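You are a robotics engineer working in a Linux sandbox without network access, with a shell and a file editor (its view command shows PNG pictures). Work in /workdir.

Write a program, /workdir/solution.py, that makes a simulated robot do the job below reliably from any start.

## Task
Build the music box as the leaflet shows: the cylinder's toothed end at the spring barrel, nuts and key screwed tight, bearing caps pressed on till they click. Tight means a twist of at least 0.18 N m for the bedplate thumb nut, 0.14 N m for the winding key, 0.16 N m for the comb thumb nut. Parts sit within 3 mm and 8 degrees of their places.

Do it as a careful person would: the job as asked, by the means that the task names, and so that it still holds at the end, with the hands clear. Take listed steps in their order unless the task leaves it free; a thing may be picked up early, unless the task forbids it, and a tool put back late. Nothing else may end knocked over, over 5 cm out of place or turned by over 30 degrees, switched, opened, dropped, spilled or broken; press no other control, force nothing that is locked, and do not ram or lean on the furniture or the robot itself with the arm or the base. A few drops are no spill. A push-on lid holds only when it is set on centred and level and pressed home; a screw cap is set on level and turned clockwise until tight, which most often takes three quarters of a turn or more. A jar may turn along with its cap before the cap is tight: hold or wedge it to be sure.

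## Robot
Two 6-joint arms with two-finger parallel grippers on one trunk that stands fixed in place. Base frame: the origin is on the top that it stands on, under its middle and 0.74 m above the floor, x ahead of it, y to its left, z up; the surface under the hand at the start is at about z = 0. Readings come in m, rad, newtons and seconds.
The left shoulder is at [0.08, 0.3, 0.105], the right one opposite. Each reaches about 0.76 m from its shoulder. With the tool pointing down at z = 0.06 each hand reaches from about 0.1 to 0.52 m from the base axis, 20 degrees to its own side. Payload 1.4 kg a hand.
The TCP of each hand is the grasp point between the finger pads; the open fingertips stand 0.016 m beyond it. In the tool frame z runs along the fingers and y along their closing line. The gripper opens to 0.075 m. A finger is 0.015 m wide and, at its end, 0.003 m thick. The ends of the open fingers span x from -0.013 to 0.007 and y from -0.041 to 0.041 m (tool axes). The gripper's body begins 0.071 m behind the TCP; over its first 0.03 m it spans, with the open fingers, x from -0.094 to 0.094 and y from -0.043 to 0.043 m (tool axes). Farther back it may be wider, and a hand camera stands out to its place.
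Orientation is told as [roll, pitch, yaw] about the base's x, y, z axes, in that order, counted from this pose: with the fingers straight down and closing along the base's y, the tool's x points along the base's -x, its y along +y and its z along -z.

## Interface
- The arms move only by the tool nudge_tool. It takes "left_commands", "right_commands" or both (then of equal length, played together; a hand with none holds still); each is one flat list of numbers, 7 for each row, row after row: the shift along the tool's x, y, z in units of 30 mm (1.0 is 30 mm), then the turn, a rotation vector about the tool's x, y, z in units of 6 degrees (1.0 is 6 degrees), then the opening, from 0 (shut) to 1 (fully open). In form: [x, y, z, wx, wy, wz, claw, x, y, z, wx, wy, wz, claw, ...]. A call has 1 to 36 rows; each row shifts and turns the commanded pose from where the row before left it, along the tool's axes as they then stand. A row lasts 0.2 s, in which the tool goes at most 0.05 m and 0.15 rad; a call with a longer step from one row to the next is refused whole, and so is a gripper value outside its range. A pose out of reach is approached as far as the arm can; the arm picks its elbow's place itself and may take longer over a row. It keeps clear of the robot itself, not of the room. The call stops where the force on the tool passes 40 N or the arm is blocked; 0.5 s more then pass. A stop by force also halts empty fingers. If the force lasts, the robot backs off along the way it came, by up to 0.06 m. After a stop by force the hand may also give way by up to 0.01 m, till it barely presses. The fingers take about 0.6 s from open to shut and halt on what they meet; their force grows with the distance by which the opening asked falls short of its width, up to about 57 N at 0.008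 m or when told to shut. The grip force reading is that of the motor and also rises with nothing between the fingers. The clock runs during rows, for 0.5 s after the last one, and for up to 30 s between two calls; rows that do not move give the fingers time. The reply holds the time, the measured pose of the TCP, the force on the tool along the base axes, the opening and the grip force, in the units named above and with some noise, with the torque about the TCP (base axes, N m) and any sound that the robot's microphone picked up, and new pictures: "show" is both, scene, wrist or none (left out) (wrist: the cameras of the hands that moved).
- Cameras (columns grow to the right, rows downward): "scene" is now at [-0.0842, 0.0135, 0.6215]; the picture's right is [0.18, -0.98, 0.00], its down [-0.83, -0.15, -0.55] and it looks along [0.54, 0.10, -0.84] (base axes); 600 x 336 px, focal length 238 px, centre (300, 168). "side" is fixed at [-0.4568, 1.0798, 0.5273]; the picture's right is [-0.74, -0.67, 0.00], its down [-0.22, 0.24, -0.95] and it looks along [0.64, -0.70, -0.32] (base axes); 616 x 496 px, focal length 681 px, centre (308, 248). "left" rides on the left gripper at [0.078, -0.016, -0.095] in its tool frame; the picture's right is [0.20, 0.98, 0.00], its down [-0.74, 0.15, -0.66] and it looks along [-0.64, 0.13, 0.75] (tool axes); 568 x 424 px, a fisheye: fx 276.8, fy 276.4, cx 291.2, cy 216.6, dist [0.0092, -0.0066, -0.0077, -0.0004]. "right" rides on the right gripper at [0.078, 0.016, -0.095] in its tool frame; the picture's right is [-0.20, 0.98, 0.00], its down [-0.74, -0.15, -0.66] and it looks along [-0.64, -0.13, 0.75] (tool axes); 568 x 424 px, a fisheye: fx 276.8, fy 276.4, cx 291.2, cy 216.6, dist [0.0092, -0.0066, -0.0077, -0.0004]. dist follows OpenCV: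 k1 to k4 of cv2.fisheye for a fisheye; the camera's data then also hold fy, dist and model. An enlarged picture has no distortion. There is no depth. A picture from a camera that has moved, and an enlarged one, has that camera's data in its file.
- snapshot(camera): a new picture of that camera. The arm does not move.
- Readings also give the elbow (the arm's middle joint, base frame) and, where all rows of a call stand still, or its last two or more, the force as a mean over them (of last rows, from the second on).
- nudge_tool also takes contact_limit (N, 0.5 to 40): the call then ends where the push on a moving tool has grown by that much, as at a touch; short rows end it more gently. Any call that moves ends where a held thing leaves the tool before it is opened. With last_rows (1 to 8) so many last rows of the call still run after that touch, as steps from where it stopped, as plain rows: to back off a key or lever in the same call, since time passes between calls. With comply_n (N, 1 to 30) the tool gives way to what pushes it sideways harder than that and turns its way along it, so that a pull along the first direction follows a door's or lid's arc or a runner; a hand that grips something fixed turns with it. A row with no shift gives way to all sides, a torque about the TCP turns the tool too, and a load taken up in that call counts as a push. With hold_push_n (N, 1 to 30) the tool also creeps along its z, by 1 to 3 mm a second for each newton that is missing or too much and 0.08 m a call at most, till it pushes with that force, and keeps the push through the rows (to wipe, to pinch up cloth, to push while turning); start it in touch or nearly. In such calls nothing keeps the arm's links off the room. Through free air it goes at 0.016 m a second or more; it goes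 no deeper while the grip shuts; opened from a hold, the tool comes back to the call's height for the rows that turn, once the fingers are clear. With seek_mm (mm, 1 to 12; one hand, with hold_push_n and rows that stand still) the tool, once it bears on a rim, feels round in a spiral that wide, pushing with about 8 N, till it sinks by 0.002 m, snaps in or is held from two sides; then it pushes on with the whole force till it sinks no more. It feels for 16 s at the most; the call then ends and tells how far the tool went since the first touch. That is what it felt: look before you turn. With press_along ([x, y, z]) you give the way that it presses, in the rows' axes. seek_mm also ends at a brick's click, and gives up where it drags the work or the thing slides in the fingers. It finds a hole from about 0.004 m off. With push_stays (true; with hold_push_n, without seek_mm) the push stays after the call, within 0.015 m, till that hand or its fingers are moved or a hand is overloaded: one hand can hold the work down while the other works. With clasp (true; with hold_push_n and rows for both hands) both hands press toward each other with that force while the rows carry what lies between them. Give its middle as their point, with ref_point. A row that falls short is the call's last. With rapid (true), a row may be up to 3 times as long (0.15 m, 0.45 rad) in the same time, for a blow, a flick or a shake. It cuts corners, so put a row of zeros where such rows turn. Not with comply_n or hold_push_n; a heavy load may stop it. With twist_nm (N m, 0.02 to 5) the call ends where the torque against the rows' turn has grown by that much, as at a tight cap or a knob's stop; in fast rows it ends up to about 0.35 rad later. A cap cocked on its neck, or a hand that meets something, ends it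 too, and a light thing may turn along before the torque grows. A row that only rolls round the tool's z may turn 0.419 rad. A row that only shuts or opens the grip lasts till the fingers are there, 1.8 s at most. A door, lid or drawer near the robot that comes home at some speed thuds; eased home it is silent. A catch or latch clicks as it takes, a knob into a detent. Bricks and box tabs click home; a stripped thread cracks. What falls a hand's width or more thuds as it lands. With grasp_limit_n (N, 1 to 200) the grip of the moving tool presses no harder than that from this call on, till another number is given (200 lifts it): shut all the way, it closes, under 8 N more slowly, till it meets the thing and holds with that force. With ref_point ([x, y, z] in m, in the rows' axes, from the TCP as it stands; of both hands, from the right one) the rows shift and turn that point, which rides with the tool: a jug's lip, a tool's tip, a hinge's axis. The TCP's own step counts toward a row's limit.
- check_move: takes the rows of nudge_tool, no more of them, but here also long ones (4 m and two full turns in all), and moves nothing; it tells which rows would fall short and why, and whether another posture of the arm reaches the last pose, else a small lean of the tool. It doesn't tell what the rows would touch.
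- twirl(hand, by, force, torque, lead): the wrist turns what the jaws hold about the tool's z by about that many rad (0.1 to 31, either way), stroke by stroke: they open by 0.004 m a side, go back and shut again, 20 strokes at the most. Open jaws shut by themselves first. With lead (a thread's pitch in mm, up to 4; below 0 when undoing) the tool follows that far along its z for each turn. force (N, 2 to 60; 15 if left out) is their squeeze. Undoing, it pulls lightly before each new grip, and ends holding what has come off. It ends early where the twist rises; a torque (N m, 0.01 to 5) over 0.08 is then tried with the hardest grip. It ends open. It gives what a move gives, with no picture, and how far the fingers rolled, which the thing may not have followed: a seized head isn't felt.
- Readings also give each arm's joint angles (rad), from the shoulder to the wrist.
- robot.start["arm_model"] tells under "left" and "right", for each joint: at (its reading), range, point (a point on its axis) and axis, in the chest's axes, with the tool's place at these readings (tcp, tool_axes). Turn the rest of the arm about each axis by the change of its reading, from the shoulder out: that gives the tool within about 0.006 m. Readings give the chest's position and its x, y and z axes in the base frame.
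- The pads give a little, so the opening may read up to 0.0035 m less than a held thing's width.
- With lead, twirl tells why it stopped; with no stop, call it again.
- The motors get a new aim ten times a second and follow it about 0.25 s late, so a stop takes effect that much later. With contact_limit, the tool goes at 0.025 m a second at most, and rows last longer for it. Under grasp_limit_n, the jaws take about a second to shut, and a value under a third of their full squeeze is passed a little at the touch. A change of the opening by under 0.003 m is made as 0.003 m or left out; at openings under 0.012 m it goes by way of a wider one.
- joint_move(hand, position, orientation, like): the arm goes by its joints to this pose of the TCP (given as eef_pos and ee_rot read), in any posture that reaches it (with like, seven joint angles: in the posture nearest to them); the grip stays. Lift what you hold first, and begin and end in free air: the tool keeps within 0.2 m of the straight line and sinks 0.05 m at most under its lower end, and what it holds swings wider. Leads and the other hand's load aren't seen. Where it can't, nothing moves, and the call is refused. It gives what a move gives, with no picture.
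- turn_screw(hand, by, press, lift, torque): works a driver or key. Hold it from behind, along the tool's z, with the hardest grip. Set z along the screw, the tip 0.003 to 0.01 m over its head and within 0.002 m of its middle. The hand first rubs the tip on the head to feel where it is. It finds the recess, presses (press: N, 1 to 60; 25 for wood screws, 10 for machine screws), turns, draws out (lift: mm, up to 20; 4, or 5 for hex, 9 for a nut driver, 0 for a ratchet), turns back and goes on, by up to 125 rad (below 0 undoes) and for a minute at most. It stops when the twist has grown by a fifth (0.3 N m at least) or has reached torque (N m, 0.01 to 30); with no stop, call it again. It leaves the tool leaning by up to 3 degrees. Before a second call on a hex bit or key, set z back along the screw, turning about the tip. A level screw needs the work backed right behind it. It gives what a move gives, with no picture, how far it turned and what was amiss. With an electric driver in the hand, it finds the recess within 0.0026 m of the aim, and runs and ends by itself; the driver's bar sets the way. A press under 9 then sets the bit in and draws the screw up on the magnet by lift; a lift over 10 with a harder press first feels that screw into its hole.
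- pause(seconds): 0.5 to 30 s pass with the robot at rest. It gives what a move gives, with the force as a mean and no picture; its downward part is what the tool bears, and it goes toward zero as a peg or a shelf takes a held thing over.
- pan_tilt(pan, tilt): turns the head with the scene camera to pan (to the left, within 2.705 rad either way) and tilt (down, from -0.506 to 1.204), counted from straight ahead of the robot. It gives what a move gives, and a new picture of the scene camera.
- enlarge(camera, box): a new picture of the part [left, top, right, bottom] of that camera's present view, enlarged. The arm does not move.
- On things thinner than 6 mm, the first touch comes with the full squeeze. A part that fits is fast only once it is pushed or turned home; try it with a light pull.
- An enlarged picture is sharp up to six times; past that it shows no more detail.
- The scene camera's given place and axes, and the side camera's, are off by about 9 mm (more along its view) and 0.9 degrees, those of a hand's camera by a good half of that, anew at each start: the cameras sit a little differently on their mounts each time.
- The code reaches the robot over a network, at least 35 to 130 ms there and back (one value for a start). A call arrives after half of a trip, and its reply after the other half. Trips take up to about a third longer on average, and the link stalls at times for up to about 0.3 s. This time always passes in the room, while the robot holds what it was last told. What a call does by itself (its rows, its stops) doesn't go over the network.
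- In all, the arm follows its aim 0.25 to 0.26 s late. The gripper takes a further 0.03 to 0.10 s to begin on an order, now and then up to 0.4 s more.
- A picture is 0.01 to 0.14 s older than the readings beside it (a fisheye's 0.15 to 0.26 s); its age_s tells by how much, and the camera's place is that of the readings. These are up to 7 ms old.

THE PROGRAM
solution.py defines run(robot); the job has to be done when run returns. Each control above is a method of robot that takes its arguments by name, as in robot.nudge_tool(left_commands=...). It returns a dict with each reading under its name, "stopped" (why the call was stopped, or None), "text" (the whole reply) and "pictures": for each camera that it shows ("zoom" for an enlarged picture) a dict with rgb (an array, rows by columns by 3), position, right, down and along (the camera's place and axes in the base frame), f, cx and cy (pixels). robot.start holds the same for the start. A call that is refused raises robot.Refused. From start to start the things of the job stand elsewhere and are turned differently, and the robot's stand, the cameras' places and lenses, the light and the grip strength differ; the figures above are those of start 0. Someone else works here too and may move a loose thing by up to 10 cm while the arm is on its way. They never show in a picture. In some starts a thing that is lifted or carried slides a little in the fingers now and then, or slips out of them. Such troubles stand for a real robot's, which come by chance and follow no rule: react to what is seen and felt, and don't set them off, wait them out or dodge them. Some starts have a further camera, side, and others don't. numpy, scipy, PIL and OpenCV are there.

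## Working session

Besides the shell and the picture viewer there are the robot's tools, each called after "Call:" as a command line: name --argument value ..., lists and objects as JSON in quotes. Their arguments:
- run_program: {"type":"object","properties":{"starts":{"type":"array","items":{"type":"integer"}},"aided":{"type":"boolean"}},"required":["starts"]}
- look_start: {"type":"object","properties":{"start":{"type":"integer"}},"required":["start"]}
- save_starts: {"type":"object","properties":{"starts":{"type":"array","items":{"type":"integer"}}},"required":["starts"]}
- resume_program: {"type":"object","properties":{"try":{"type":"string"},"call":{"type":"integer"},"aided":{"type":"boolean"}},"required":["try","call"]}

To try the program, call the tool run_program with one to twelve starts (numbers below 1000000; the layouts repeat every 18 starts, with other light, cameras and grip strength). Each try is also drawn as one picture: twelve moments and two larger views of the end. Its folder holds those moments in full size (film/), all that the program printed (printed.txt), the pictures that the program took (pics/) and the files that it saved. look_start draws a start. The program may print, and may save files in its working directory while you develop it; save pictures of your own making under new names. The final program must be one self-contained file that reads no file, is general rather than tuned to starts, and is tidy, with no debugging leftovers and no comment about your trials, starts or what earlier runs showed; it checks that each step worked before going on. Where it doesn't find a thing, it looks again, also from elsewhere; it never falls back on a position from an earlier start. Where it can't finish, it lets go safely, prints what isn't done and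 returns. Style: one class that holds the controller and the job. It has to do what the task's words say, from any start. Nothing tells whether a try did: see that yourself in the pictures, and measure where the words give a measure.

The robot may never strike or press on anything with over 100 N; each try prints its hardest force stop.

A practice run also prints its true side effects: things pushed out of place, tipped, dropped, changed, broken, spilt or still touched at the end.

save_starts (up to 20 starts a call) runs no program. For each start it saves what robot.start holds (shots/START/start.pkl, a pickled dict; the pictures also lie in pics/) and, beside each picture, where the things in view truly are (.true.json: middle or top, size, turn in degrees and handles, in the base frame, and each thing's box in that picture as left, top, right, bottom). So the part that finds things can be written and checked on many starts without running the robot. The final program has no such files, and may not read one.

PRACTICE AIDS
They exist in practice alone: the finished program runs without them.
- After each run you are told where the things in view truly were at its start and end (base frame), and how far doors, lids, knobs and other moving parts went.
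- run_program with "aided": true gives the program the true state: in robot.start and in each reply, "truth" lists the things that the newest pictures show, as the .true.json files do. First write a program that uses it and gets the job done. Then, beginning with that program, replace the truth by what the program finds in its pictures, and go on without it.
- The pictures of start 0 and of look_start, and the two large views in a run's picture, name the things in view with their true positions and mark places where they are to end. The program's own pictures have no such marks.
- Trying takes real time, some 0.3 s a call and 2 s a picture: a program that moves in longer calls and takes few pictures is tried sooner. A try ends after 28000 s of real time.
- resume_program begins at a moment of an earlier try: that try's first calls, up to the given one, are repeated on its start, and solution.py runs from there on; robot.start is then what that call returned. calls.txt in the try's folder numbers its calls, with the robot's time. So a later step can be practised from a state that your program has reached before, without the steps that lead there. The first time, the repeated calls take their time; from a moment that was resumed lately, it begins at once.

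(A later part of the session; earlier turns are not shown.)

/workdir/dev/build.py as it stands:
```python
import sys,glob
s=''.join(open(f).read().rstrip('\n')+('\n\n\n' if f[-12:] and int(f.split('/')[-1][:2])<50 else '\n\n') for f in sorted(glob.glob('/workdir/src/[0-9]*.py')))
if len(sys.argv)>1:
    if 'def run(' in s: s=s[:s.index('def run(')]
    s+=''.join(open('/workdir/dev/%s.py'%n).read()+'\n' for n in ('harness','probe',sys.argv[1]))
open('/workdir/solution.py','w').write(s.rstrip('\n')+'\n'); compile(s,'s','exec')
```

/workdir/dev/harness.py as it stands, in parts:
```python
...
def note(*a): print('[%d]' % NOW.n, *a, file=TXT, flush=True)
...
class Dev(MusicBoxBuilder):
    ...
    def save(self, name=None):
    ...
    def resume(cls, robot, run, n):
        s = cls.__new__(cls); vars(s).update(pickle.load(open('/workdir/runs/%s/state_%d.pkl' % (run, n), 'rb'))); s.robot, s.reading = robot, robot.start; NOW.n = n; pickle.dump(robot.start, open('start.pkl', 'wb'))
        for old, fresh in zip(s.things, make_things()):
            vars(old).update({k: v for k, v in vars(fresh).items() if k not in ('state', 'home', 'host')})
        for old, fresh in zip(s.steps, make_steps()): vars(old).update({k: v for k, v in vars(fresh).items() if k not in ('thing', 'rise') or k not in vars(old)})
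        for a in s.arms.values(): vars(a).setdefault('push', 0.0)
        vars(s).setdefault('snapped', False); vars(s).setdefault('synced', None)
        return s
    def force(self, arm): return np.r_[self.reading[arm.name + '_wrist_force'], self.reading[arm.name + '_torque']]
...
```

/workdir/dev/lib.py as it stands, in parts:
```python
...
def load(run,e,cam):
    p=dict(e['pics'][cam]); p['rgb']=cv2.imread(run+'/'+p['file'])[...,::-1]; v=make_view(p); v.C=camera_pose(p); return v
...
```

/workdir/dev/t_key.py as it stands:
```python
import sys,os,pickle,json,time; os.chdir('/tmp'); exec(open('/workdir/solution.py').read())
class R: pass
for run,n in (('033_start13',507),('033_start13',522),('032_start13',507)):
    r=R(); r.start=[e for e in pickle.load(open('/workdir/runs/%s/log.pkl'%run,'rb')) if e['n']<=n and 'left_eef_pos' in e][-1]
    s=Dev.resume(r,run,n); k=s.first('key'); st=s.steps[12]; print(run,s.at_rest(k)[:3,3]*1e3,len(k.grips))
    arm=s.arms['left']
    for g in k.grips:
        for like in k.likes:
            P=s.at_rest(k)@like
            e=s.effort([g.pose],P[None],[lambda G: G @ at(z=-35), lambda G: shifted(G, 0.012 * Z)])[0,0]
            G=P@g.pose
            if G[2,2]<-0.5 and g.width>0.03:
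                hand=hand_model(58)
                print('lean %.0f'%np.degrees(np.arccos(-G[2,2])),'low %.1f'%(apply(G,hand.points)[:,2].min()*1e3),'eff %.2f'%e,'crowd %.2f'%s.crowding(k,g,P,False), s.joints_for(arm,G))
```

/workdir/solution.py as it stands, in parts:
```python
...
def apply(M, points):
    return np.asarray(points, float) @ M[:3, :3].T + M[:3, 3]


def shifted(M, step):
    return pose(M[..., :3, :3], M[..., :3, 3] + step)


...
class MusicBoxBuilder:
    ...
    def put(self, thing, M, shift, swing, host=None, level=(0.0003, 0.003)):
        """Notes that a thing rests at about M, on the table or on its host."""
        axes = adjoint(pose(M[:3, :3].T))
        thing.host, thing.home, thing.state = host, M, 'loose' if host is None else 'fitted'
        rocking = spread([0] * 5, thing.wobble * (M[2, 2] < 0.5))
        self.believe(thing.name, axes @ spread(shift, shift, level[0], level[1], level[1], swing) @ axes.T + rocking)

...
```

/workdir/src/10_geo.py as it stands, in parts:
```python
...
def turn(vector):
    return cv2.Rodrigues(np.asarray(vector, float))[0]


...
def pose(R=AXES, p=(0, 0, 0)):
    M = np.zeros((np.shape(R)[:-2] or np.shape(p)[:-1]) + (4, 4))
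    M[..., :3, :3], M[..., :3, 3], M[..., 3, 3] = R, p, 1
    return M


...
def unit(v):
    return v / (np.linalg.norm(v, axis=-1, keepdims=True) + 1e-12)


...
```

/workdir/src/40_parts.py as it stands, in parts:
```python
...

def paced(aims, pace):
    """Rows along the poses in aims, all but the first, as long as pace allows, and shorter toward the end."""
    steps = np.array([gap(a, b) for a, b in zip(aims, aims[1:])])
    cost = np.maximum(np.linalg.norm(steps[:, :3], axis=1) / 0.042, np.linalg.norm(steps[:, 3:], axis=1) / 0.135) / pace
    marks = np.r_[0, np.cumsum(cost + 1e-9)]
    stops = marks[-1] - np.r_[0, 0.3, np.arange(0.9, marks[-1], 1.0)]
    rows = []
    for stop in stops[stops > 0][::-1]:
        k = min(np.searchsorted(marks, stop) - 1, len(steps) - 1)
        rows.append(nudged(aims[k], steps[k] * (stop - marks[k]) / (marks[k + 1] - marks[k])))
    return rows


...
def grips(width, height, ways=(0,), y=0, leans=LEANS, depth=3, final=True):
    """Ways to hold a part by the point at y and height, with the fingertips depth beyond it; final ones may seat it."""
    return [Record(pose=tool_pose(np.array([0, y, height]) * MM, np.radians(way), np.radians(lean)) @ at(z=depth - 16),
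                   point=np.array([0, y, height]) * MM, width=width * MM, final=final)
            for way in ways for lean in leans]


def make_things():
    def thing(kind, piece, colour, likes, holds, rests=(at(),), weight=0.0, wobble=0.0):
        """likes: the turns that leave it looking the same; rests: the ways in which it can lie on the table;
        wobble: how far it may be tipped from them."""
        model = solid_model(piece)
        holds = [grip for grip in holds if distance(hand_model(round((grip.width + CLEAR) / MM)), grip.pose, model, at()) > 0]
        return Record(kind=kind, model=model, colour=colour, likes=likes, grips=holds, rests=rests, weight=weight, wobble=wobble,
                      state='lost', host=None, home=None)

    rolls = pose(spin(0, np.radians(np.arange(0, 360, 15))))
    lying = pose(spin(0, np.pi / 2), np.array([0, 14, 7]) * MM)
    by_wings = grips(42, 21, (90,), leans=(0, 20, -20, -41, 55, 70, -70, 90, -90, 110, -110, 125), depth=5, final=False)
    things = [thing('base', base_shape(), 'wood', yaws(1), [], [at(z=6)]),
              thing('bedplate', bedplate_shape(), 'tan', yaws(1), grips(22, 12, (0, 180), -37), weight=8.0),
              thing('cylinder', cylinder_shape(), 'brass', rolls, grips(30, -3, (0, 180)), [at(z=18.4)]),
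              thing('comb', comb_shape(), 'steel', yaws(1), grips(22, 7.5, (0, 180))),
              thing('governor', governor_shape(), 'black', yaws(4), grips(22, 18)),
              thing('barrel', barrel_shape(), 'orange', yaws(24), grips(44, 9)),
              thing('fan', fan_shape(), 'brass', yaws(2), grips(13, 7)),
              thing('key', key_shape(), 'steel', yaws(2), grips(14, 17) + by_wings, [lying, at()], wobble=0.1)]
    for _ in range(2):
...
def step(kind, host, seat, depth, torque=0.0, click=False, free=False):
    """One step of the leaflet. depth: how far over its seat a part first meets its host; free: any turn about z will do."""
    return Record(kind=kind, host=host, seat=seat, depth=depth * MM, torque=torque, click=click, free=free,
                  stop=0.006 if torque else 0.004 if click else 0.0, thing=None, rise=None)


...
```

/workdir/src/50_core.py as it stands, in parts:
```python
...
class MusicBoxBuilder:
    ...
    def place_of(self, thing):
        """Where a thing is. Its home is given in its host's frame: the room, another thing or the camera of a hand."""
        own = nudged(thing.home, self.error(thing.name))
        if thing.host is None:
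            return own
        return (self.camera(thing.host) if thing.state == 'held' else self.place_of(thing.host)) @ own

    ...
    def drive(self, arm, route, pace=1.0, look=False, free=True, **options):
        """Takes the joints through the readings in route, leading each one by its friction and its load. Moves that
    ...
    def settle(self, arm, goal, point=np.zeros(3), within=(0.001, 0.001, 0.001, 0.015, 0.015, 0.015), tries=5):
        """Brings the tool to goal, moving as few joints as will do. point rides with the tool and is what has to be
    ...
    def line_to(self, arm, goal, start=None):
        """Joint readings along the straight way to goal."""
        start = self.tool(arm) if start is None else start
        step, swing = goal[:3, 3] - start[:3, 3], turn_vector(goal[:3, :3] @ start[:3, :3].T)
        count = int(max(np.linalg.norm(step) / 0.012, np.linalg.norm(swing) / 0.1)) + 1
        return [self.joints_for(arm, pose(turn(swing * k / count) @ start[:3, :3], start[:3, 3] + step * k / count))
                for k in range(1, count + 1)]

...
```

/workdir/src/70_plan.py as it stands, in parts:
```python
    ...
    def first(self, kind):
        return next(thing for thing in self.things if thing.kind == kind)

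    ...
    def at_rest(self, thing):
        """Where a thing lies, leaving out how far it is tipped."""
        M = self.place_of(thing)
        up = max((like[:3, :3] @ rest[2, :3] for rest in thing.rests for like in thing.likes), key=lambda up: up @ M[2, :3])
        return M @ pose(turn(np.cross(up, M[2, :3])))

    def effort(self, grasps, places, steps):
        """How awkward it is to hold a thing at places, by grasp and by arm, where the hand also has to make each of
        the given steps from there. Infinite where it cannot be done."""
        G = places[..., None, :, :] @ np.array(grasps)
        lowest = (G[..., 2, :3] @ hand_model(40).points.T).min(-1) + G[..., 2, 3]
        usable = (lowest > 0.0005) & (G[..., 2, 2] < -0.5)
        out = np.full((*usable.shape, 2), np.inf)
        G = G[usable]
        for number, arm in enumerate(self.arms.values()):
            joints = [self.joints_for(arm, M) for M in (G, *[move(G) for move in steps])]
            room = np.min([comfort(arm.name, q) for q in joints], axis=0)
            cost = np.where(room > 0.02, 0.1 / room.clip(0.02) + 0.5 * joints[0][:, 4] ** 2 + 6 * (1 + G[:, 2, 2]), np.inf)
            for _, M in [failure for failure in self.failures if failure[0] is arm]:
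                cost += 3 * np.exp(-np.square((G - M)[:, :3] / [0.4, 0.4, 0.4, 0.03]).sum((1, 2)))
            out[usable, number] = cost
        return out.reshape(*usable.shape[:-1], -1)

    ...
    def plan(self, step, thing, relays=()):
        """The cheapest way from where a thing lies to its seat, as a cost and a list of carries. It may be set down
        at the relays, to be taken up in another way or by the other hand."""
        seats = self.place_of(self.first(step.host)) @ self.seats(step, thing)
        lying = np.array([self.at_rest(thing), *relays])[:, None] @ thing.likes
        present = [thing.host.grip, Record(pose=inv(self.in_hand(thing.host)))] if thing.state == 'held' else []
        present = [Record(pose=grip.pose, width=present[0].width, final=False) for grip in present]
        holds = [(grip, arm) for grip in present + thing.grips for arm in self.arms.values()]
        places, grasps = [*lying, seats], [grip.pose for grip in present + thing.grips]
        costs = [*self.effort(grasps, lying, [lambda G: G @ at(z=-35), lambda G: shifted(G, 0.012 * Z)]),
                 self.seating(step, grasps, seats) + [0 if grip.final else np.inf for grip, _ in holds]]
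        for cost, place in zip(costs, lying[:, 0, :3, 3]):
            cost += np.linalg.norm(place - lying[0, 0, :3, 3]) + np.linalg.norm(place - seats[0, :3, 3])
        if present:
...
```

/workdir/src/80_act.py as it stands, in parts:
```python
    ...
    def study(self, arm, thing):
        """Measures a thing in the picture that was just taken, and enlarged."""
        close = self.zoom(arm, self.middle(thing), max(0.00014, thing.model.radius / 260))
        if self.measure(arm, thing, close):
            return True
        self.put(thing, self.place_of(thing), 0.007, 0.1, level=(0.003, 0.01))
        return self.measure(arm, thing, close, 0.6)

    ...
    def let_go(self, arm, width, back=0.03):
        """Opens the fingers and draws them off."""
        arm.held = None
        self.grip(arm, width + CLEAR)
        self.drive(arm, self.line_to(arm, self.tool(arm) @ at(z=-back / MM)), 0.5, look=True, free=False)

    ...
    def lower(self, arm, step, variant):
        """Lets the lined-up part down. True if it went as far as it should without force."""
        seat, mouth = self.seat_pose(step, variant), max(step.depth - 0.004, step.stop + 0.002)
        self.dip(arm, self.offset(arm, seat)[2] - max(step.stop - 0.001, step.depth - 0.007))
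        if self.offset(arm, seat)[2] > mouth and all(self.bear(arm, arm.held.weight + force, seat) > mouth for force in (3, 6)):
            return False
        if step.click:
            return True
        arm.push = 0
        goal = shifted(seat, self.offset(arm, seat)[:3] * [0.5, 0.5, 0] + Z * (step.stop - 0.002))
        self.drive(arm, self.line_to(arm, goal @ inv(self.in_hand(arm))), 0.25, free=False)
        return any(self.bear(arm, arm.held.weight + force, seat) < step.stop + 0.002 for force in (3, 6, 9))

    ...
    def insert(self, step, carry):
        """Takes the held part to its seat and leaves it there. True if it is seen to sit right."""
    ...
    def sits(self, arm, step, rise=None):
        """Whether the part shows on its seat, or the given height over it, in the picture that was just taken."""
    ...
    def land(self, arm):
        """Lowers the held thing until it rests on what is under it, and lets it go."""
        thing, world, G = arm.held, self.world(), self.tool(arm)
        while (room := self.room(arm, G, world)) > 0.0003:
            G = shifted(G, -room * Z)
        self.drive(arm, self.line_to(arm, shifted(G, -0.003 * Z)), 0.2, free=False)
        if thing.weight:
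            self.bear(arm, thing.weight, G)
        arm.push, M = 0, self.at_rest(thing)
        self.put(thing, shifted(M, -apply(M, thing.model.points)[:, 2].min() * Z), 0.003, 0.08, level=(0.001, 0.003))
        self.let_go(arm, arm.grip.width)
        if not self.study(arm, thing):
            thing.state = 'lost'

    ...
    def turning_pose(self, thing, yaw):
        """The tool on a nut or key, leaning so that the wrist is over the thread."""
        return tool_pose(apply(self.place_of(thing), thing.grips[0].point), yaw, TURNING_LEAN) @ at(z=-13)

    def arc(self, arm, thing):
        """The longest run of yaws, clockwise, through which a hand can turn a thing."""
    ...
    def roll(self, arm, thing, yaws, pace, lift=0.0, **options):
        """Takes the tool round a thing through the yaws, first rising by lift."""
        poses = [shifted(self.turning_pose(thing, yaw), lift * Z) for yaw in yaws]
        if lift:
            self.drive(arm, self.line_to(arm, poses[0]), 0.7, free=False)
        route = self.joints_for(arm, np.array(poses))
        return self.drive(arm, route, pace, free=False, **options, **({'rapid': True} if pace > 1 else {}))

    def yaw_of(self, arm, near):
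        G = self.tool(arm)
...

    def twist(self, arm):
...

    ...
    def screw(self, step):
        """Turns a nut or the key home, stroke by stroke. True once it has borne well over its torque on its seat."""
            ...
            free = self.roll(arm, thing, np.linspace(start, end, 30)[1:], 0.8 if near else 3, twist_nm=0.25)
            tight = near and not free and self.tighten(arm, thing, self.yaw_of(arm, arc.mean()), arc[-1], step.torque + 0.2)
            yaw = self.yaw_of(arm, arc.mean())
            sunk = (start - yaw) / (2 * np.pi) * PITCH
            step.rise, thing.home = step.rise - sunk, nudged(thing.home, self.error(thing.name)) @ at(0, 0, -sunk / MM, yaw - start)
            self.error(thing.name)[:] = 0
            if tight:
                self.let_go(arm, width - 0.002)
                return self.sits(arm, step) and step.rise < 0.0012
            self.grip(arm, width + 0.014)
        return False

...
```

```bash
cd /workdir && cat > dev/ed.py <<'EOF'
def sub(path, old, new):
    path='/workdir/src/'+path if not path.startswith(('src','dev','/')) else path
    s=open(path).read(); assert s.count(old)==1,(path,old,s.count(old)); open(path,'w').write(s.replace(old,new))
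def between(path, a, b, new):
    path='/workdir/src/'+path if not path.startswith(('src','dev','/')) else path
    s=open(path).read(); i=s.index(a); j=s.index(b,i) if b else len(s); open(path,'w').write(s[:i]+new+s[j:])
EOF
python3 - <<'EOF'
import sys; sys.path.insert(0,'dev'); from ed import *
sub('40_parts.py',"""    by_wings = grips(42, 21, (90,), leans=(0, 20, -20, -41, 55, 70, -70, 90, -90, 110, -110, 125), depth=5, final=False)
""","""    by_wings = [grip for leans, depth in (((55, -55, 70, -70, 90, -90, 110, -110, 125, -125), 4.5), ((-41,), 1.5))
                for grip in grips(42, 21, (90,), leans=leans, depth=depth, final=False)]
""")
sub('70_plan.py',"usable = (lowest > 0.0005)","usable = (lowest > -0.0008)")
sub('70_plan.py',"""        lying = np.array([self.at_rest(thing), *relays])[:, None] @ thing.likes
""","""        here = self.at_rest(thing)
        lying = np.array([here if bottom(thing, here) > 0.005 else grounded(thing, here), *relays])[:, None] @ thing.likes
""")
sub('40_parts.py',"""def paced(aims, pace):""","""def bottom(thing, M):
    return apply(M, thing.model.points)[:, 2].min()


def grounded(thing, M):
    return shifted(M, -bottom(thing, M) * Z)


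def paced(aims, pace):""")
sub('80_act.py',"""        arm.push, M = 0, self.at_rest(thing)
        self.put(thing, shifted(M, -apply(M, thing.model.points)[:, 2].min() * Z), 0.003, 0.08, level=(0.001, 0.003))
""","""        arm.push = 0
        self.put(thing, grounded(thing, self.at_rest(thing)), 0.003, 0.08)
""")
EOF
python3 dev/build.py x_e; python3 dev/t_key.py | head -12; python3 - <<'EOF'
import os; os.chdir('/tmp'); exec(open('/workdir/solution.py').read())
for t in make_things(): print(t.kind,[round(bottom(t,r)*1e3,1) for r in t.rests],len(t.model.points))
EOF
```

```text
033_start13 [347.32 356.18   6.  ] 19
lean 35 low 0.6 eff 1.45 crowd 0.00 [ 0.77  0.28  2.2   0.79 -0.58  1.31]
lean 35 low -1.8 eff inf crowd 0.00 [ 0.51  0.1   2.19  0.81 -0.6  -1.52]
lean 20 low 0.7 eff 0.62 crowd 0.00 [ 0.65  0.15  2.21  0.79 -0.34  1.48]
lean 20 low -0.7 eff 0.62 crowd 0.00 [ 0.34  0.08  2.16  0.8  -0.34 -1.34]
lean 0 low 1.5 eff 0.29 crowd 0.00 [0.43 0.09 2.17 0.85 0.01 1.7 ]
lean 0 low 1.5 eff 0.22 crowd 0.00 [ 0.13  0.17  2.08  0.86  0.   -1.14]
lean 20 low -0.7 eff 2.00 crowd 0.00 [0.21 0.16 2.07 0.99 0.34 1.95]
lean 20 low 0.7 eff 0.66 crowd 0.00 [-0.04  0.36  1.95  0.99  0.29 -0.94]
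lean 35 low -1.8 eff inf crowd 0.00 [0.06 0.3  1.96 1.15 0.54 2.16]
lean 35 low 0.6 eff 1.59 crowd inf [-0.13  0.54  1.83  1.13  0.47 -0.78]
lean 49 low -0.4 eff 2.98 crowd 0.00 [ 0.67  0.19  2.17  0.9  -0.83 -1.74]
base [np.float64(7.0)] 994
bedplate [np.float64(0.0)] 868
cylinder [np.float64(-0.8)] 270
comb [np.float64(0.1)] 166
governor [np.float64(0.3)] 94
barrel [np.float64(0.0)] 108
fan [np.float64(0.0)] 63
key [np.float64(0.1), np.float64(0.0)] 124
bedplate nut [np.float64(0.0)] 84
cap [np.float64(0.5)] 126
comb nut [np.float64(0.0)] 80
bedplate nut [np.float64(0.0)] 84
cap [np.float64(0.5)] 126
comb nut [np.float64(0.0)] 80
large bell [np.float64(0.1)] 98
middle bell [np.float64(0.1)] 96
small bell [np.float64(0.1)] 86
```

```bash
cd /workdir && python3 - <<'EOF'
import sys; sys.path.insert(0,'dev'); from ed import *
between('40_parts.py',"def bottom(thing, M):","def paced(aims, pace):",'''def resting(thing, M):
    """The pose nearest to M in which a thing can rest on the table."""
    up, height = max(((like[:3, :3] @ rest[2, :3], rest[2, 3]) for rest in thing.rests for like in thing.likes),
                     key=lambda way: way[0] @ M[2, :3])
    axis = np.cross(up, M[2, :3])
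    return pose(M[:3, :3] @ turn(unit(axis) * np.arctan2(np.linalg.norm(axis), up @ M[2, :3])), [*M[:2, 3], height])


''')
between('70_plan.py',"""        M = self.place_of(thing)
        up = max(""","    def effort(",'''        M = self.place_of(thing)
        return pose(resting(thing, M)[:3, :3], M[:3, 3])

''')
sub('70_plan.py',"""        here = self.at_rest(thing)
        lying = np.array([here if bottom(thing, here) > 0.005 else grounded(thing, here), *relays])[:, None] @ thing.likes
""","""        here, below = self.at_rest(thing), resting(thing, self.place_of(thing))
        lying = np.array([here if (here - below)[2, 3] > 0.005 else below, *relays])[:, None] @ thing.likes
""")
sub('80_act.py',"grounded(thing, self.at_rest(thing))","resting(thing, self.place_of(thing))")
EOF
python3 dev/build.py x_e; python3 dev/t_key.py | head -3
```

```text
033_start13 [347.32 356.18   6.  ] 19
lean 35 low 0.6 eff 1.45 crowd 0.00 [ 0.77  0.28  2.2   0.79 -0.58  1.31]
lean 35 low -1.8 eff inf crowd 0.00 [ 0.51  0.1   2.19  0.81 -0.6  -1.52]
```

Call:
resume_program --try "030_start13" --call 491 --aided true

```text
start 13: the program ran to its end; ended at 777 s after 58 calls; force stops 0; side effects: none; picture: runs/034_start13/film.png
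truly, at the start (base frame, m): bedplate middle [0.47, 0.385, 0.026], turned -90.0 degrees; spring barrel middle [0.325, 0.488, 0.012], turned -151.0 degrees; pinned cylinder middle [0.495, -0.203, 0.018], turned -83.0 degrees; steel comb middle [0.388, -0.162, 0.006], turned -110.0 degrees; governor middle [0.208, -0.264, 0.024], turned 76.0 degrees; governor fan middle [0.156, 0.028, 0.007], turned -105.0 degrees; large bell middle [0.313, -0.282, 0.013], turned -112.0 degrees; middle bell middle [0.593, -0.409, 0.013], turned -107.0 degrees; small bell middle [0.228, 0.009, 0.013], turned 158.0 degrees; bedplate thumb nut middle [0.358, 0.271, 0.009], turned 93.0 degrees; bedplate thumb nut middle [0.291, 0.421, 0.009], turned -2.0 degrees; winding key middle [0.269, 0.277, 0.007], turned -102.0 degrees; bearing cap middle [0.216, 0.346, 0.008], turned -38.0 degrees; bearing cap middle [0.171, 0.442, 0.008], turned -92.0 degrees; comb thumb nut middle [0.411, -0.312, 0.009], turned 144.0 degrees; comb thumb nut middle [0.409, -0.422, 0.009], turned 104.0 degrees
truly, at the end (base frame, m): bedplate middle [0.375, 0.08, 0.055], turned -90.0 degrees; spring barrel middle [0.402, 0.18, 0.046], turned 150.0 degrees; pinned cylinder middle [0.389, 0.08, 0.058], turned -90.0 degrees; steel comb middle [0.349, 0.08, 0.063], turned -90.0 degrees; governor middle [0.402, -0.022, 0.058], turned 90.0 degrees; governor fan middle [0.402, -0.022, 0.071], turned 180.0 degrees; large bell middle [0.462, 0.142, 0.088], turned 26.0 degrees; middle bell middle [0.593, -0.409, 0.013], turned -107.0 degrees; small bell middle [0.228, 0.009, 0.013], turned 158.0 degrees; bedplate thumb nut middle [0.358, 0.271, 0.009], turned 93.0 degrees; bedplate thumb nut middle [0.338, 0.18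, 0.043], turned -83.0 degrees; winding key middle [0.402, 0.181, 0.076], turned 76.0 degrees; bearing cap middle [0.388, 0.014, 0.076], turned -92.0 degrees; bearing cap middle [0.388, 0.146, 0.076], turned -89.0 degrees; comb thumb nut middle [0.411, -0.312, 0.009], turned 144.0 degrees; comb thumb nut middle [0.409, -0.422, 0.009], turned 104.0 degrees
```

```bash
cd /workdir && cat runs/034*/trace.txt | grep -v "see . b[ae]"
```

```text
[491] plan key#7 0.7s left lean 0 -> [0.35 0.36 0.01]; left lean 41 -> [0.25 0.16 0.  ]; left lean 0 -> [0.4  0.18 0.06];
[493]   see l key#7 0.80 n252 s2.2 [-0.8  0.3 -1.9 -2.4  3.2  7.4]
[494]   settle 1 calls 0.2 [-0.6  0.1 -0.6]
[496]   settle 1 calls 0.7 [-0.3  0.1 -1.5]
[500]   see l key#7 0.70 n218 s0.5 [-0.1  0.2 -0.2 -4.8  5.9  0.4]
[500] took True 0.0409 [ 0.3  0.2 -2.5]
[502]   see l key#7 0.72 n218 s0.2 [-0.1  0.1  0.1  1.2  0.1 -0.3]
[503]   settle 1 calls 0.5 [-0.9 -1.9  0.3]
[507]   see l key#7 0.75 n261 s2.5 [  -0.     0.9   -1.7 -141.8   87.1   -5.3]
[507] CHECKPOINT relay clock 718.6 real 25
[507] plan key#7 0.5s left lean 41 -> [0.34 0.37 0.  ]; left lean 0 -> [0.4  0.18 0.06];
[509]   see l key#7 0.71 n238 s1.1 [ 0.  -0.3 -0.8 -4.1  9.7  0.6]
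[510]   settle 1 calls 0.6 [-1.3  1.7  0.2]
[512]   settle 1 calls 0.6 [ 0.7 -0.   0.8]
[516]   see l key#7 0.83 n222 s2.1 [   0.5    0.3    0.1 -123.1  101.    15.4]
[516] took True 0.0405 [-0.5  0.4 -3.5]
[519]   see l key#7 0.54 n222 s1.0 [-0.2 -0.  -0.1 -1.9  7.8  4.1]
[520]   settle 1 calls 0.4 [-0.6 -1.  -1.1]
[524]   see l key#7 0.58 n238 s0.7 [ 1.1  0.1  0.4 -4.6  0.5  9.8]
[524] CHECKPOINT relay clock 746.0 real 52
[524] plan key#7 0.0s left lean 0 -> [0.4  0.18 0.06];
[526]   see l key#7 0.57 n287 s2.1 [-0.8  2.  -1.2  2.5  3.   4.9]
[527]   settle 1 calls 0.2 [ 0.5 -0.6  1.1]
[529]   settle 1 calls 0.6 [ 0.7 -0.1 -0.3]
[533]   see l key#7 0.67 n153 s1.0 [ 0.8  0.7 -0.5  4.6 11.1 -5. ]
[533] took True 0.0126 [ 0.6  1.2 -4.2]
[535]   see l key#7 0.69 n153 s0.4 [ 0.   0.2 -0.3 -1.4  2.1 -1.9]
[538]   settle 3 calls 1.0 [ 1.  -0.1  0.7]
[540]   see l key#7 0.65 n153 s0.4 [-0.   0.1 -0.2 -1.8  1.3 -1.6]
[540]   settle 0 calls 1.0 [ 0.9 -0.2  1. ]
[543]   bear 3: 2.4 [ 6.5 -2.3  4.1]
[543] lower True [ 0.6 -0.  17.8  6.2 10.1 33.3] -> [ 0.1  0.3  2.4  4.6 -4.8  0.5] [ 6.5 -2.3  4.1]
[544]   bear 0: 2.5 [ 3.8 -1.3 -0.6]
[546]   see l key#7 0.69 n152 s1.4 [ 0.   0.1  0.  -5.3  3.9  9.4]
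[546] SEATED key [ 0.28  0.82  2.65  3.1  -4.91  0.97] sight [ 0.05  0.62 -0.78] along 1.35
[549]   see l key#7 0.65 n290 s2.0 [ 0.1  0.4 -2.9  1.8  2.  25.2]
[549] sits True [-0.21  0.08  3.55] [2. 1.]
[549] inserted True
[549] CHECKPOINT key clock 777.4 real 102
```

```bash
cd /workdir && cat > dev/x_e.py <<'EOF'
class Dev2(Dev):
    def stroke_start(self, thing, arc):
        r=super().stroke_start(thing,arc); note('  arc %.2f..%.2f start %.2f'%(arc[0],arc[-1],r),[(t['yaw'],t['centre'][2]) for t in NOW.truth if 'key' in t['name']] if NOW.truth else '', 'clock',self.reading['clock'],'real %.0f'%(time.time()-NOW.t0)); return r
def run(robot):
    s = Dev2.resume(robot,'034_start13',549)
    try:
        note('screwed',s.screw(s.steps[12])); s.save('key')
    finally: s.save()
EOF
python3 dev/build.py x_e
```

```text
(no output)
```

Call:
resume_program --try "034_start13" --call 549 --aided true

```text
start 13: the program ran to its end; ended at 872 s after 56 calls; force stops 0; side effects: none; picture: runs/035_start13/film.png
truly, at the start (base frame, m): bedplate middle [0.47, 0.385, 0.026], turned -90.0 degrees; spring barrel middle [0.325, 0.488, 0.012], turned -151.0 degrees; pinned cylinder middle [0.495, -0.203, 0.018], turned -83.0 degrees; steel comb middle [0.388, -0.162, 0.006], turned -110.0 degrees; governor middle [0.208, -0.264, 0.024], turned 76.0 degrees; governor fan middle [0.156, 0.028, 0.007], turned -105.0 degrees; large bell middle [0.313, -0.282, 0.013], turned -112.0 degrees; middle bell middle [0.593, -0.409, 0.013], turned -107.0 degrees; small bell middle [0.228, 0.009, 0.013], turned 158.0 degrees; bedplate thumb nut middle [0.358, 0.271, 0.009], turned 93.0 degrees; bedplate thumb nut middle [0.291, 0.421, 0.009], turned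 -2.0 degrees; winding key middle [0.269, 0.277, 0.007], turned -102.0 degrees; bearing cap middle [0.216, 0.346, 0.008], turned -38.0 degrees; bearing cap middle [0.171, 0.442, 0.008], turned -92.0 degrees; comb thumb nut middle [0.411, -0.312, 0.009], turned 144.0 degrees; comb thumb nut middle [0.409, -0.422, 0.009], turned 104.0 degrees
truly, at the end (base frame, m): bedplate middle [0.375, 0.08, 0.055], turned -90.0 degrees; spring barrel middle [0.402, 0.18, 0.046], turned 150.0 degrees; pinned cylinder middle [0.389, 0.08, 0.058], turned -90.0 degrees; steel comb middle [0.349, 0.08, 0.063], turned -90.0 degrees; governor middle [0.402, -0.022, 0.058], turned 90.0 degrees; governor fan middle [0.402, -0.022, 0.071], turned 180.0 degrees; large bell middle [0.462, 0.142, 0.088], turned 26.0 degrees; middle bell middle [0.593, -0.409, 0.013], turned -107.0 degrees; small bell middle [0.228, 0.009, 0.013], turned 158.0 degrees; bedplate thumb nut middle [0.358, 0.271, 0.009], turned 93.0 degrees; bedplate thumb nut middle [0.338, 0.18, 0.043], turned -83.0 degrees; winding key middle [0.402, 0.181, 0.073], turned 76.0 degrees; bearing cap middle [0.388, 0.014, 0.076], turned -92.0 degrees; bearing cap middle [0.388, 0.146, 0.076], turned -89.0 degrees; comb thumb nut middle [0.411, -0.312, 0.009], turned 144.0 degrees; comb thumb nut middle [0.409, -0.422, 0.009], turned 104.0 degrees
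```

```bash
cd /workdir && cat runs/035*/trace.txt | grep -v "see . b[ae]"
```

```text
[549]   arc 1.56..-2.34 start 1.33  clock 777.5 real 79
[551]   see l key#7 0.72 n280 s0.9 [ 0.   0.5 -0.6 -4.4  1.9  0.4]
[551] sits True [-0.44  0.07  3.2 ] [-1.  2.]
[551]   arc 1.56..-2.34 start 1.33 [(76.0, 0.076)] clock 779.7 real 83
[552]   settle 1 calls 0.2 [ 0.2  0.2 -0.5]
[553]   settle 0 calls 0.2 [-0.6 -0.1  0.1]
[555]   roll True tz 0.08
[556]   arc 1.56..-2.34 start 1.37 [(-104.0, 0.075)] clock 787.2 real 99
[559]   see l key#7 0.73 n273 s0.6 [ -0.2   0.2  -0.3  -4.3   0.5 -27.8]
[559] sits True [-0.53 -0.06  2.51] [-3.  3.]
[559]   arc 1.56..-2.34 start 1.34 [(-104.0, 0.075)] clock 791.4 real 103
[559]   settle 0 calls 0.6 [ 1.8 -0.9  2.6]
[560]   settle 0 calls 0.5 [-0.8  1.4 -0.5]
[562]   roll True tz 0.10
[563]   arc 1.56..-2.34 start 1.38 [(77.0, 0.075)] clock 798.1 real 117
[566]   see l key#7 0.73 n274 s0.7 [  0.1   0.4  -0.3  -3.3  -0.8 -25.5]
[566] sits True [-0.7  -0.03  1.94] [-4.  2.]
[566]   arc 1.56..-2.34 start 1.36 [(77.0, 0.075)] clock 802.2 real 121
[566]   settle 0 calls 0.6 [ 0.5 -1.7  2.4]
[567]   settle 0 calls 0.2 [-0.5  0.7  0.1]
[569]   roll True tz 0.07
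[570] TEXT left hand out of reach, approached as far as the arm can: row 1 (row 1: the arm can't take that pose from this posture; short by 0.0 m and 0.052 rad)
[571]   arc 1.56..-2.34 start 1.39 [(-102.0, 0.074)] clock 809.5 real 137
[574]   see l key#7 0.74 n270 s0.5 [  0.    0.2  -0.3  -1.9  -1.5 -23.5]
[574] sits True [-0.79 -0.03  1.27] [-5.  1.]
[574]   arc 1.56..-2.34 start 1.37 [(-102.0, 0.074)] clock 813.6 real 142
[574]   settle 0 calls 0.4 [ 0.7 -1.1  2. ]
[575]   settle 0 calls 0.4 [0.8 1.2 0.7]
[577]   roll True tz 0.09
[578]   arc 1.56..-2.34 start 1.41 [(79.0, 0.074)] clock 820.6 real 157
[581]   see l key#7 0.72 n268 s0.2 [ -0.    0.1  -0.1  -0.6  -0.8 -23.3]
[581] sits True [-0.83 -0.06  0.69] [-6.  1.]
[581]   arc 1.56..-2.34 start 1.39 [(79.0, 0.074)] clock 824.7 real 161
[581]   settle 0 calls 0.5 [ 1.3 -0.3  2.4]
[582]   settle 0 calls 0.4 [1.2 1.2 0.2]
[584]   roll True tz 0.06
[585]   arc 1.56..-2.34 start 1.40 [(-101.0, 0.073)] clock 835.8 real 192
[588]   see l key#7 0.67 n268 s0.3 [-0.   0.2 -0.  -1.   1.9 21.1]
[588] sits True [-0.9  -0.08  0.25] [-6.  2.]
[588]   arc 1.56..-2.34 start 1.42 [(-99.0, 0.073)] clock 840.0 real 197
[588]   settle 0 calls 0.5 [ 0.8 -0.5  2.3]
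[589]   settle 0 calls 0.5 [-1.   1.4 -1. ]
[591]   roll True tz 0.28
[592]   arc 1.56..-2.34 start 1.44 [(86.0, 0.073)] clock 854.7 real 240
[595]   see l key#7 0.63 n266 s0.4 [ 0.1  0.1 -0.1 -0.2 -1.4 43.4]
[595] sits True [-0.93 -0.01 -0.31] [-6.  1.]
[595]   arc 1.56..-2.34 start 1.48 [(86.0, 0.073)] clock 859.0 real 245
[595]   settle 0 calls 0.6 [-1.5 -1.9  1.4]
[596]   settle 0 calls 0.4 [-0.3  1.1 -0.1]
[598] TEXT stopped in row 8 (left hand): the torque grew by the amount asked; the commanded pose is now the measured one
[599]   roll False tz -0.05
[600]   roll True tz 0.60
[601]   roll True tz 0.88
[602]   roll True tz 0.09
[605]   see l key#7 0.47 n278 s2.0 [ 0.5 -0.1  0.1 -0.8  3.7  8.1]
[605] sits True [-0.9   0.23 -0.31] [-7.  2.]
[605] screwed True
[605] CHECKPOINT key clock 872.1 real 284
```

```bash
cd /workdir && python3 - <<'EOF'
import pickle,numpy as np
np.set_printoptions(precision=2,suppress=True,linewidth=200)
L=pickle.load(open('runs/035_start13/log.pkl','rb'))
for e in L:
    if e['n']>=582 and 'left_eef_pos' in e:
        G=e['tool']['left']; A=e['aim']['left']
        k=[(t['yaw'],t['centre']) for t in (e.get('truth') or []) if 'key' in t['name']]
        print(e['n'],e['name'][:5],e['rows'],'t %.1f'%e['clock'],'yaw %.3f'%np.arctan2(-G[0,1],G[1,1]),(G[:3,3]*1e3).round(1),'w %.1f'%(e['left_grip_width']*1e3),np.r_[e['left_wrist_force'],e['left_torque']],k if e['pics'] else '',e['kw'].get('twist_nm',''))
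EOF
grep -i "truly\|went\|turn" runs/035_start13/*.txt | grep -vi "^runs/035_start13/calls" | cut -c1-200 | head; ls runs/035_start13 | head -30
```

```text
582 nudge 3 t 826.3 yaw 1.393 [403.  178.5  88.3] w 27.6 [-0.1   0.    2.1  -0.07  0.04  0.04]  
583 nudge 2 t 827.5 yaw 1.386 [403.  178.5  87.8] w 12.6 [ 0.8  -0.3   5.4   0.04  0.07  0.02]  
584 nudge 31 t 834.3 yaw -1.746 [402.9 182.2  86.4] w 12.6 [-6.    2.4  -3.3  -0.04 -0.1   0.06]  0.25
585 nudge 2 t 835.8 yaw -1.754 [403.3 182.1  86.5] w 27.6 [-0.3   0.7   0.8  -0.02  0.02 -0.02]  
586 nudge 3 t 837.0 yaw -1.753 [405.8 182.2 105.4] w 27.6 [ 1.3   0.   -2.2  -0.07 -0.01 -0.03]  
587 nudge 12 t 840.0 yaw 1.398 [402.6 176.7 109.8] w 27.6 [-4.2   3.7  -2.7   0.03 -0.07 -0.05] [(-99.0, [0.402, 0.181, 0.073])] 
589 nudge 3 t 841.6 yaw 1.421 [400.9 178.7  86.7] w 27.6 [ 0.    0.5   2.4  -0.06  0.05 -0.05]  
590 nudge 2 t 842.7 yaw 1.420 [402.8 178.5  86.7] w 12.6 [ 0.5   0.7   3.9  -0.04  0.06 -0.03]  
591 nudge 31 t 853.1 yaw -1.698 [402.7 182.6  85.3] w 12.6 [-5.9   1.3  -2.5   0.06 -0.01  0.28]  0.25
592 nudge 2 t 854.7 yaw -1.701 [403.1 182.5  85.7] w 27.6 [ 1.7  -0.5   0.7  -0.02  0.02  0.02]  
593 nudge 3 t 855.9 yaw -1.725 [405.9 182.6 105.4] w 27.6 [ 0.   -1.3  -3.   -0.08 -0.01  0.03]  
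594 nudge 13 t 859.0 yaw 1.436 [400.6 175.5 108.3] w 27.6 [-6.5   2.8  -2.2   0.03 -0.05 -0.04] [(86.0, [0.402, 0.181, 0.073])] 
596 nudge 3 t 860.6 yaw 1.478 [401.8 178.4  86.9] w 27.6 [-0.4   0.7   2.1  -0.02  0.07 -0.06]  
597 nudge 2 t 861.8 yaw 1.483 [402.8 178.3  86.9] w 12.6 [ 1.1  -0.4   6.1  -0.02  0.07 -0.07]  
598 nudge 31 t 865.0 yaw 0.977 [401.9 178.6  86.2] w 12.7 [-0.6   0.8   0.3  -0.1  -0.11 -0.09]  0.25
599 joint 0 t 865.7 yaw 0.977 [401.9 178.6  86.2] w 12.7 [ 0.    0.3   0.2  -0.05 -0.02 -0.05]  
600 nudge 3 t 866.9 yaw 0.966 [401.8 178.3  87.1] w 12.7 [-0.6   0.1  -5.6  -0.07 -0.18  0.6 ]  
601 nudge 2 t 867.8 yaw 0.936 [401.7 178.2  87.2] w 13.0 [ 2.5  -1.5   0.   -0.15 -0.45  0.88]  
602 nudge 3 t 869.0 yaw 0.960 [401.8 178.4  86.8] w 12.7 [-6.3   3.6  -3.8  -0.24 -0.26  0.09]  
603 nudge 2 t 870.2 yaw 0.961 [403.  178.1  88.6] w 27.8 [-5.7   2.4  -1.7  -0.08 -0.02 -0.01]  
604 nudge 7 t 872.1 yaw 0.969 [399.9 173.2 115.2] w 27.8 [ 1.    1.   -4.1  -0.05  0.   -0.08] [(76.0, [0.402, 0.181, 0.073])] 
calls.txt
film
film.png
log.pkl
p0550_left.png
p0551_zoom.png
p0558_left.png
p0559_zoom.png
p0565_left.png
p0566_zoom.png
p0573_left.png
p0574_zoom.png
p0580_left.png
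p0581_zoom.png
p0587_left.png
p0588_zoom.png
p0594_left.png
p0595_zoom.png
p0604_left.png
p0605_zoom.png
pics
printed.txt
solution.py
start.pkl
state_605.pkl
trace.txt
```

```bash
cd /workdir && cat > dev/x_e.py <<'EOF'
def run(robot):
    s = Dev.resume(robot,'035_start13',605)
    try:
        arm=s.arms['left']; th=s.first('key'); yaw=s.stroke_start(th,[1.56])
        s.settle(arm, shifted(s.turning_pose(th, yaw), 0.02 * Z), within=(0.003, 0.003, 0.005, 0.05, 0.05, 0.1))
        s.drive(arm, s.line_to(arm, s.turning_pose(th, yaw)), 0.7); s.grip(arm,0)
        for k in range(30):
            yaw-=0.04; s.roll(arm,th,[yaw],0.6); note('aim %.2f is %.2f'%(yaw,s.yaw_of(arm,yaw)),s.force(arm))
            if s.twist(arm)>1.8 or 'crack' in s.reading['text']: break
        s.let_go(arm,0.014); s.sits(arm,s.steps[12]); note([(t['yaw'],t['centre']) for t in NOW.truth if 'key' in t['name']])
    finally: s.save()
EOF
python3 dev/build.py x_e
```

```text
(no output)
```

Call:
resume_program --try "035_start13" --call 605 --aided true

```text
start 13: the program ran to its end; ended at 888 s after 15 calls; force stops 0; side effects: none; picture: runs/036_start13/film.png
truly, at the start (base frame, m): bedplate middle [0.47, 0.385, 0.026], turned -90.0 degrees; spring barrel middle [0.325, 0.488, 0.012], turned -151.0 degrees; pinned cylinder middle [0.495, -0.203, 0.018], turned -83.0 degrees; steel comb middle [0.388, -0.162, 0.006], turned -110.0 degrees; governor middle [0.208, -0.264, 0.024], turned 76.0 degrees; governor fan middle [0.156, 0.028, 0.007], turned -105.0 degrees; large bell middle [0.313, -0.282, 0.013], turned -112.0 degrees; middle bell middle [0.593, -0.409, 0.013], turned -107.0 degrees; small bell middle [0.228, 0.009, 0.013], turned 158.0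 degrees; bedplate thumb nut middle [0.358, 0.271, 0.009], turned 93.0 degrees; bedplate thumb nut middle [0.291, 0.421, 0.009], turned -2.0 degrees; winding key middle [0.269, 0.277, 0.007], turned -102.0 degrees; bearing cap middle [0.216, 0.346, 0.008], turned -38.0 degrees; bearing cap middle [0.171, 0.442, 0.008], turned -92.0 degrees; comb thumb nut middle [0.411, -0.312, 0.009], turned 144.0 degrees; comb thumb nut middle [0.409, -0.422, 0.009], turned 104.0 degrees
truly, at the end (base frame, m): bedplate middle [0.375, 0.08, 0.055], turned -90.0 degrees; spring barrel middle [0.402, 0.18, 0.046], turned 150.0 degrees; pinned cylinder middle [0.389, 0.08, 0.058], turned -90.0 degrees; steel comb middle [0.349, 0.08, 0.063], turned -90.0 degrees; governor middle [0.402, -0.022, 0.058], turned 90.0 degrees; governor fan middle [0.402, -0.022, 0.071], turned 180.0 degrees; large bell middle [0.462, 0.142, 0.088], turned 26.0 degrees; middle bell middle [0.593, -0.409, 0.013], turned -107.0 degrees; small bell middle [0.228, 0.009, 0.013], turned 158.0 degrees; bedplate thumb nut middle [0.358, 0.271, 0.009], turned 93.0 degrees; bedplate thumb nut middle [0.338, 0.18, 0.043], turned -83.0 degrees; winding key middle [0.402, 0.181, 0.073], turned 76.0 degrees; bearing cap middle [0.388, 0.014, 0.076], turned -92.0 degrees; bearing cap middle [0.388, 0.146, 0.076], turned -89.0 degrees; comb thumb nut middle [0.411, -0.312, 0.009], turned 144.0 degrees; comb thumb nut middle [0.409, -0.422, 0.009], turned 104.0 degrees
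```

```bash
cd /workdir && cat runs/036*/trace.txt | grep -v "see . b[ae]" | grep -v "  roll"
```

```text
[606]   settle 1 calls 0.8 [ 1.1 -2.3  2.2]
[609] aim 0.92 is 0.98 [ 4.   -2.6   2.9  -0.01 -0.11  0.57]
[610] aim 0.88 is 0.97 [ 3.9  -1.8   1.7  -0.25 -0.32  0.78]
[611] aim 0.84 is 0.94 [ 1.1  -1.3   1.1  -0.19 -0.5   1.  ]
[612] aim 0.80 is 0.91 [-2.5   1.1   4.   -0.2  -0.55  1.13]
[613] aim 0.76 is 0.87 [ 2.9  -1.4   2.2  -0.17 -0.51  1.17]
[614] aim 0.72 is 0.84 [-2.7   0.    3.3  -0.12 -0.42  1.27]
[615] aim 0.68 is 0.82 [ 1.4  -2.3   2.3  -0.07 -0.35  1.49]
[616] aim 0.64 is 0.81 [ 2.6  -2.8   3.3   0.08 -0.22  1.7 ]
[617] aim 0.60 is 0.79 [-2.7  -2.    5.    0.16 -0.15  1.97]
[620]   MISS left key#7 share 0.38 n 136
[620] sits False [-0.9   0.23 -0.3 ] [-7.  2.]
[620] [(76.0, [0.402, 0.181, 0.073])]
```

```bash
cd /workdir
python3 - <<'EOF'
import sys; sys.path.insert(0,'dev'); from ed import *
sub('80_act.py',"""                return self.sits(arm, step) and step.rise < 0.0012
""","""                return True
""")
EOF
ls runs/011_start13/*.png | head -20; cat dev/mont.py; python3 - <<'EOF'
import json,glob,numpy as np
P={}
for k in range(18):
    T={}
    for f in glob.glob('/workdir/shots/%d/pics/*.true.json'%k):
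        for t in json.load(open(f))['things']: T[(t['name'],tuple(t['centre']))]=t
    for (n,c),t in T.items(): P.setdefault(n,[]).append(c)
    print(k,len(T),end='; ')
for n,c in P.items(): c=np.array(c); print(n,len(c),c.min(0),c.max(0))
EOF
```

```text
runs/011_start13/film.png
runs/011_start13/p0005_scene.png
runs/011_start13/p0006_zoom.png
runs/011_start13/p0007_zoom.png
runs/011_start13/p0008_scene.png
runs/011_start13/p0009_zoom.png
runs/011_start13/p0010_zoom.png
runs/011_start13/p0011_scene.png
runs/011_start13/p0012_zoom.png
runs/011_start13/p0013_zoom.png
runs/011_start13/p0014_scene.png
runs/011_start13/p0015_zoom.png
runs/011_start13/p0016_zoom.png
import sys, cv2, numpy as np
def montage(ims, cols, labels=None):
    h=max(i.shape[0] for i in ims); w=max(i.shape[1] for i in ims)
    rows=(len(ims)+cols-1)//cols
    M=np.zeros((rows*h,cols*w,3),np.uint8)
    for k,i in enumerate(ims):
        r,c=divmod(k,cols); M[r*h:r*h+i.shape[0],c*w:c*w+i.shape[1]]=i
        if labels: cv2.putText(M,str(labels[k]),(c*w+4,r*h+16),0,0.5,(0,255,255),1)
    return M
if __name__=='__main__':
    out=sys.argv[1]; cols=int(sys.argv[2]); sc=float(sys.argv[3])
    fs=sys.argv[4:]
    ims=[cv2.resize(cv2.imread(f),None,fx=sc,fy=sc,interpolation=cv2.INTER_AREA if sc<1 else cv2.INTER_CUBIC) for f in fs]
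    cv2.imwrite(out,montage(ims,cols,['/'.join(f.split('/')[-3:]).replace('/pics','') for f in fs]))
0 16; 1 16; 2 16; 3 16; 4 16; 5 16; 6 16; 7 16; 8 16; 9 16; 10 16; 11 16; 12 16; 13 16; 14 16; 15 16; 16 16; 17 16; bedplate 18 [0.37  0.185 0.026] [0.602 0.711 0.026]
spring barrel 18 [0.131 0.214 0.012] [0.452 0.808 0.012]
pinned cylinder 18 [ 0.377 -0.415  0.018] [0.627 0.07  0.018]
steel comb 18 [ 0.085 -0.518  0.006] [0.567 0.141 0.006]
governor 18 [ 0.147 -0.509  0.024] [0.501 0.265 0.024]
governor fan 18 [ 0.112 -0.435  0.007] [0.502 0.028 0.007]
large bell 18 [ 0.097 -0.507  0.013] [0.594 0.42  0.013]
middle bell 18 [ 0.125 -0.453  0.013] [0.661 0.141 0.013]
small bell 18 [ 0.12  -0.504  0.013] [0.629 0.142 0.013]
bedplate thumb nut 36 [0.163 0.08  0.009] [0.487 0.63  0.009]
winding key 18 [-0.007 -0.01   0.007] [0.269 0.554 0.007]
bearing cap 36 [0.027 0.145 0.008] [0.41  0.759 0.008]
comb thumb nut 36 [ 0.13  -0.512  0.009] [0.545 0.085 0.009]
```

```bash
cd /workdir && python3 dev/mont.py dev/m1.png 3 1 runs/011_start13/p00{05,06,07,08,09,10,11,12,13,14,15,16}*.png && python3 - <<'EOF'
import json,glob,numpy as np,cv2
im=np.full((900,1500,3),255,np.uint8)
for k in range(18):
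    T={}
    for f in glob.glob('/workdir/shots/%d/pics/*.true.json'%k):
        for t in json.load(open(f))['things']: T[(t['name'],tuple(t['centre']))]=t
    r,c=divmod(k,3); o=np.array([c*500+250,r*150+135])
    px=lambda p: tuple((o+np.array([-p[1],-p[0]])*180).astype(int).tolist())
    for y in (0.3,-0.3): cv2.circle(im,px((0.06,y)),9,(0,0,0),1); cv2.circle(im,px((0.06,y)),int(.46*180),(200,200,200),1)
    for (n,p),t in T.items():
        col=(0,0,255) if 'key' in n else (255,0,0) if 'bell' in n else (0,150,0) if n in('bedplate','pinned cylinder','steel comb') else (0,0,0)
        a=np.radians(t['yaw']); R=np.array([[np.cos(a),-np.sin(a)],[np.sin(a),np.cos(a)]]); s=np.array(t['size'][:2])/2
        cv2.polylines(im,[np.array([px(np.array(p[:2])+R@(s*u)) for u in ([1,1],[1,-1],[-1,-1],[-1,1])])],True,col,1)
    cv2.putText(im,str(k),(c*500+5,r*150+20),0,0.6,(0,0,0),1)
cv2.imwrite('dev/m2.png',im)
EOF
```

```text
(no output)
```

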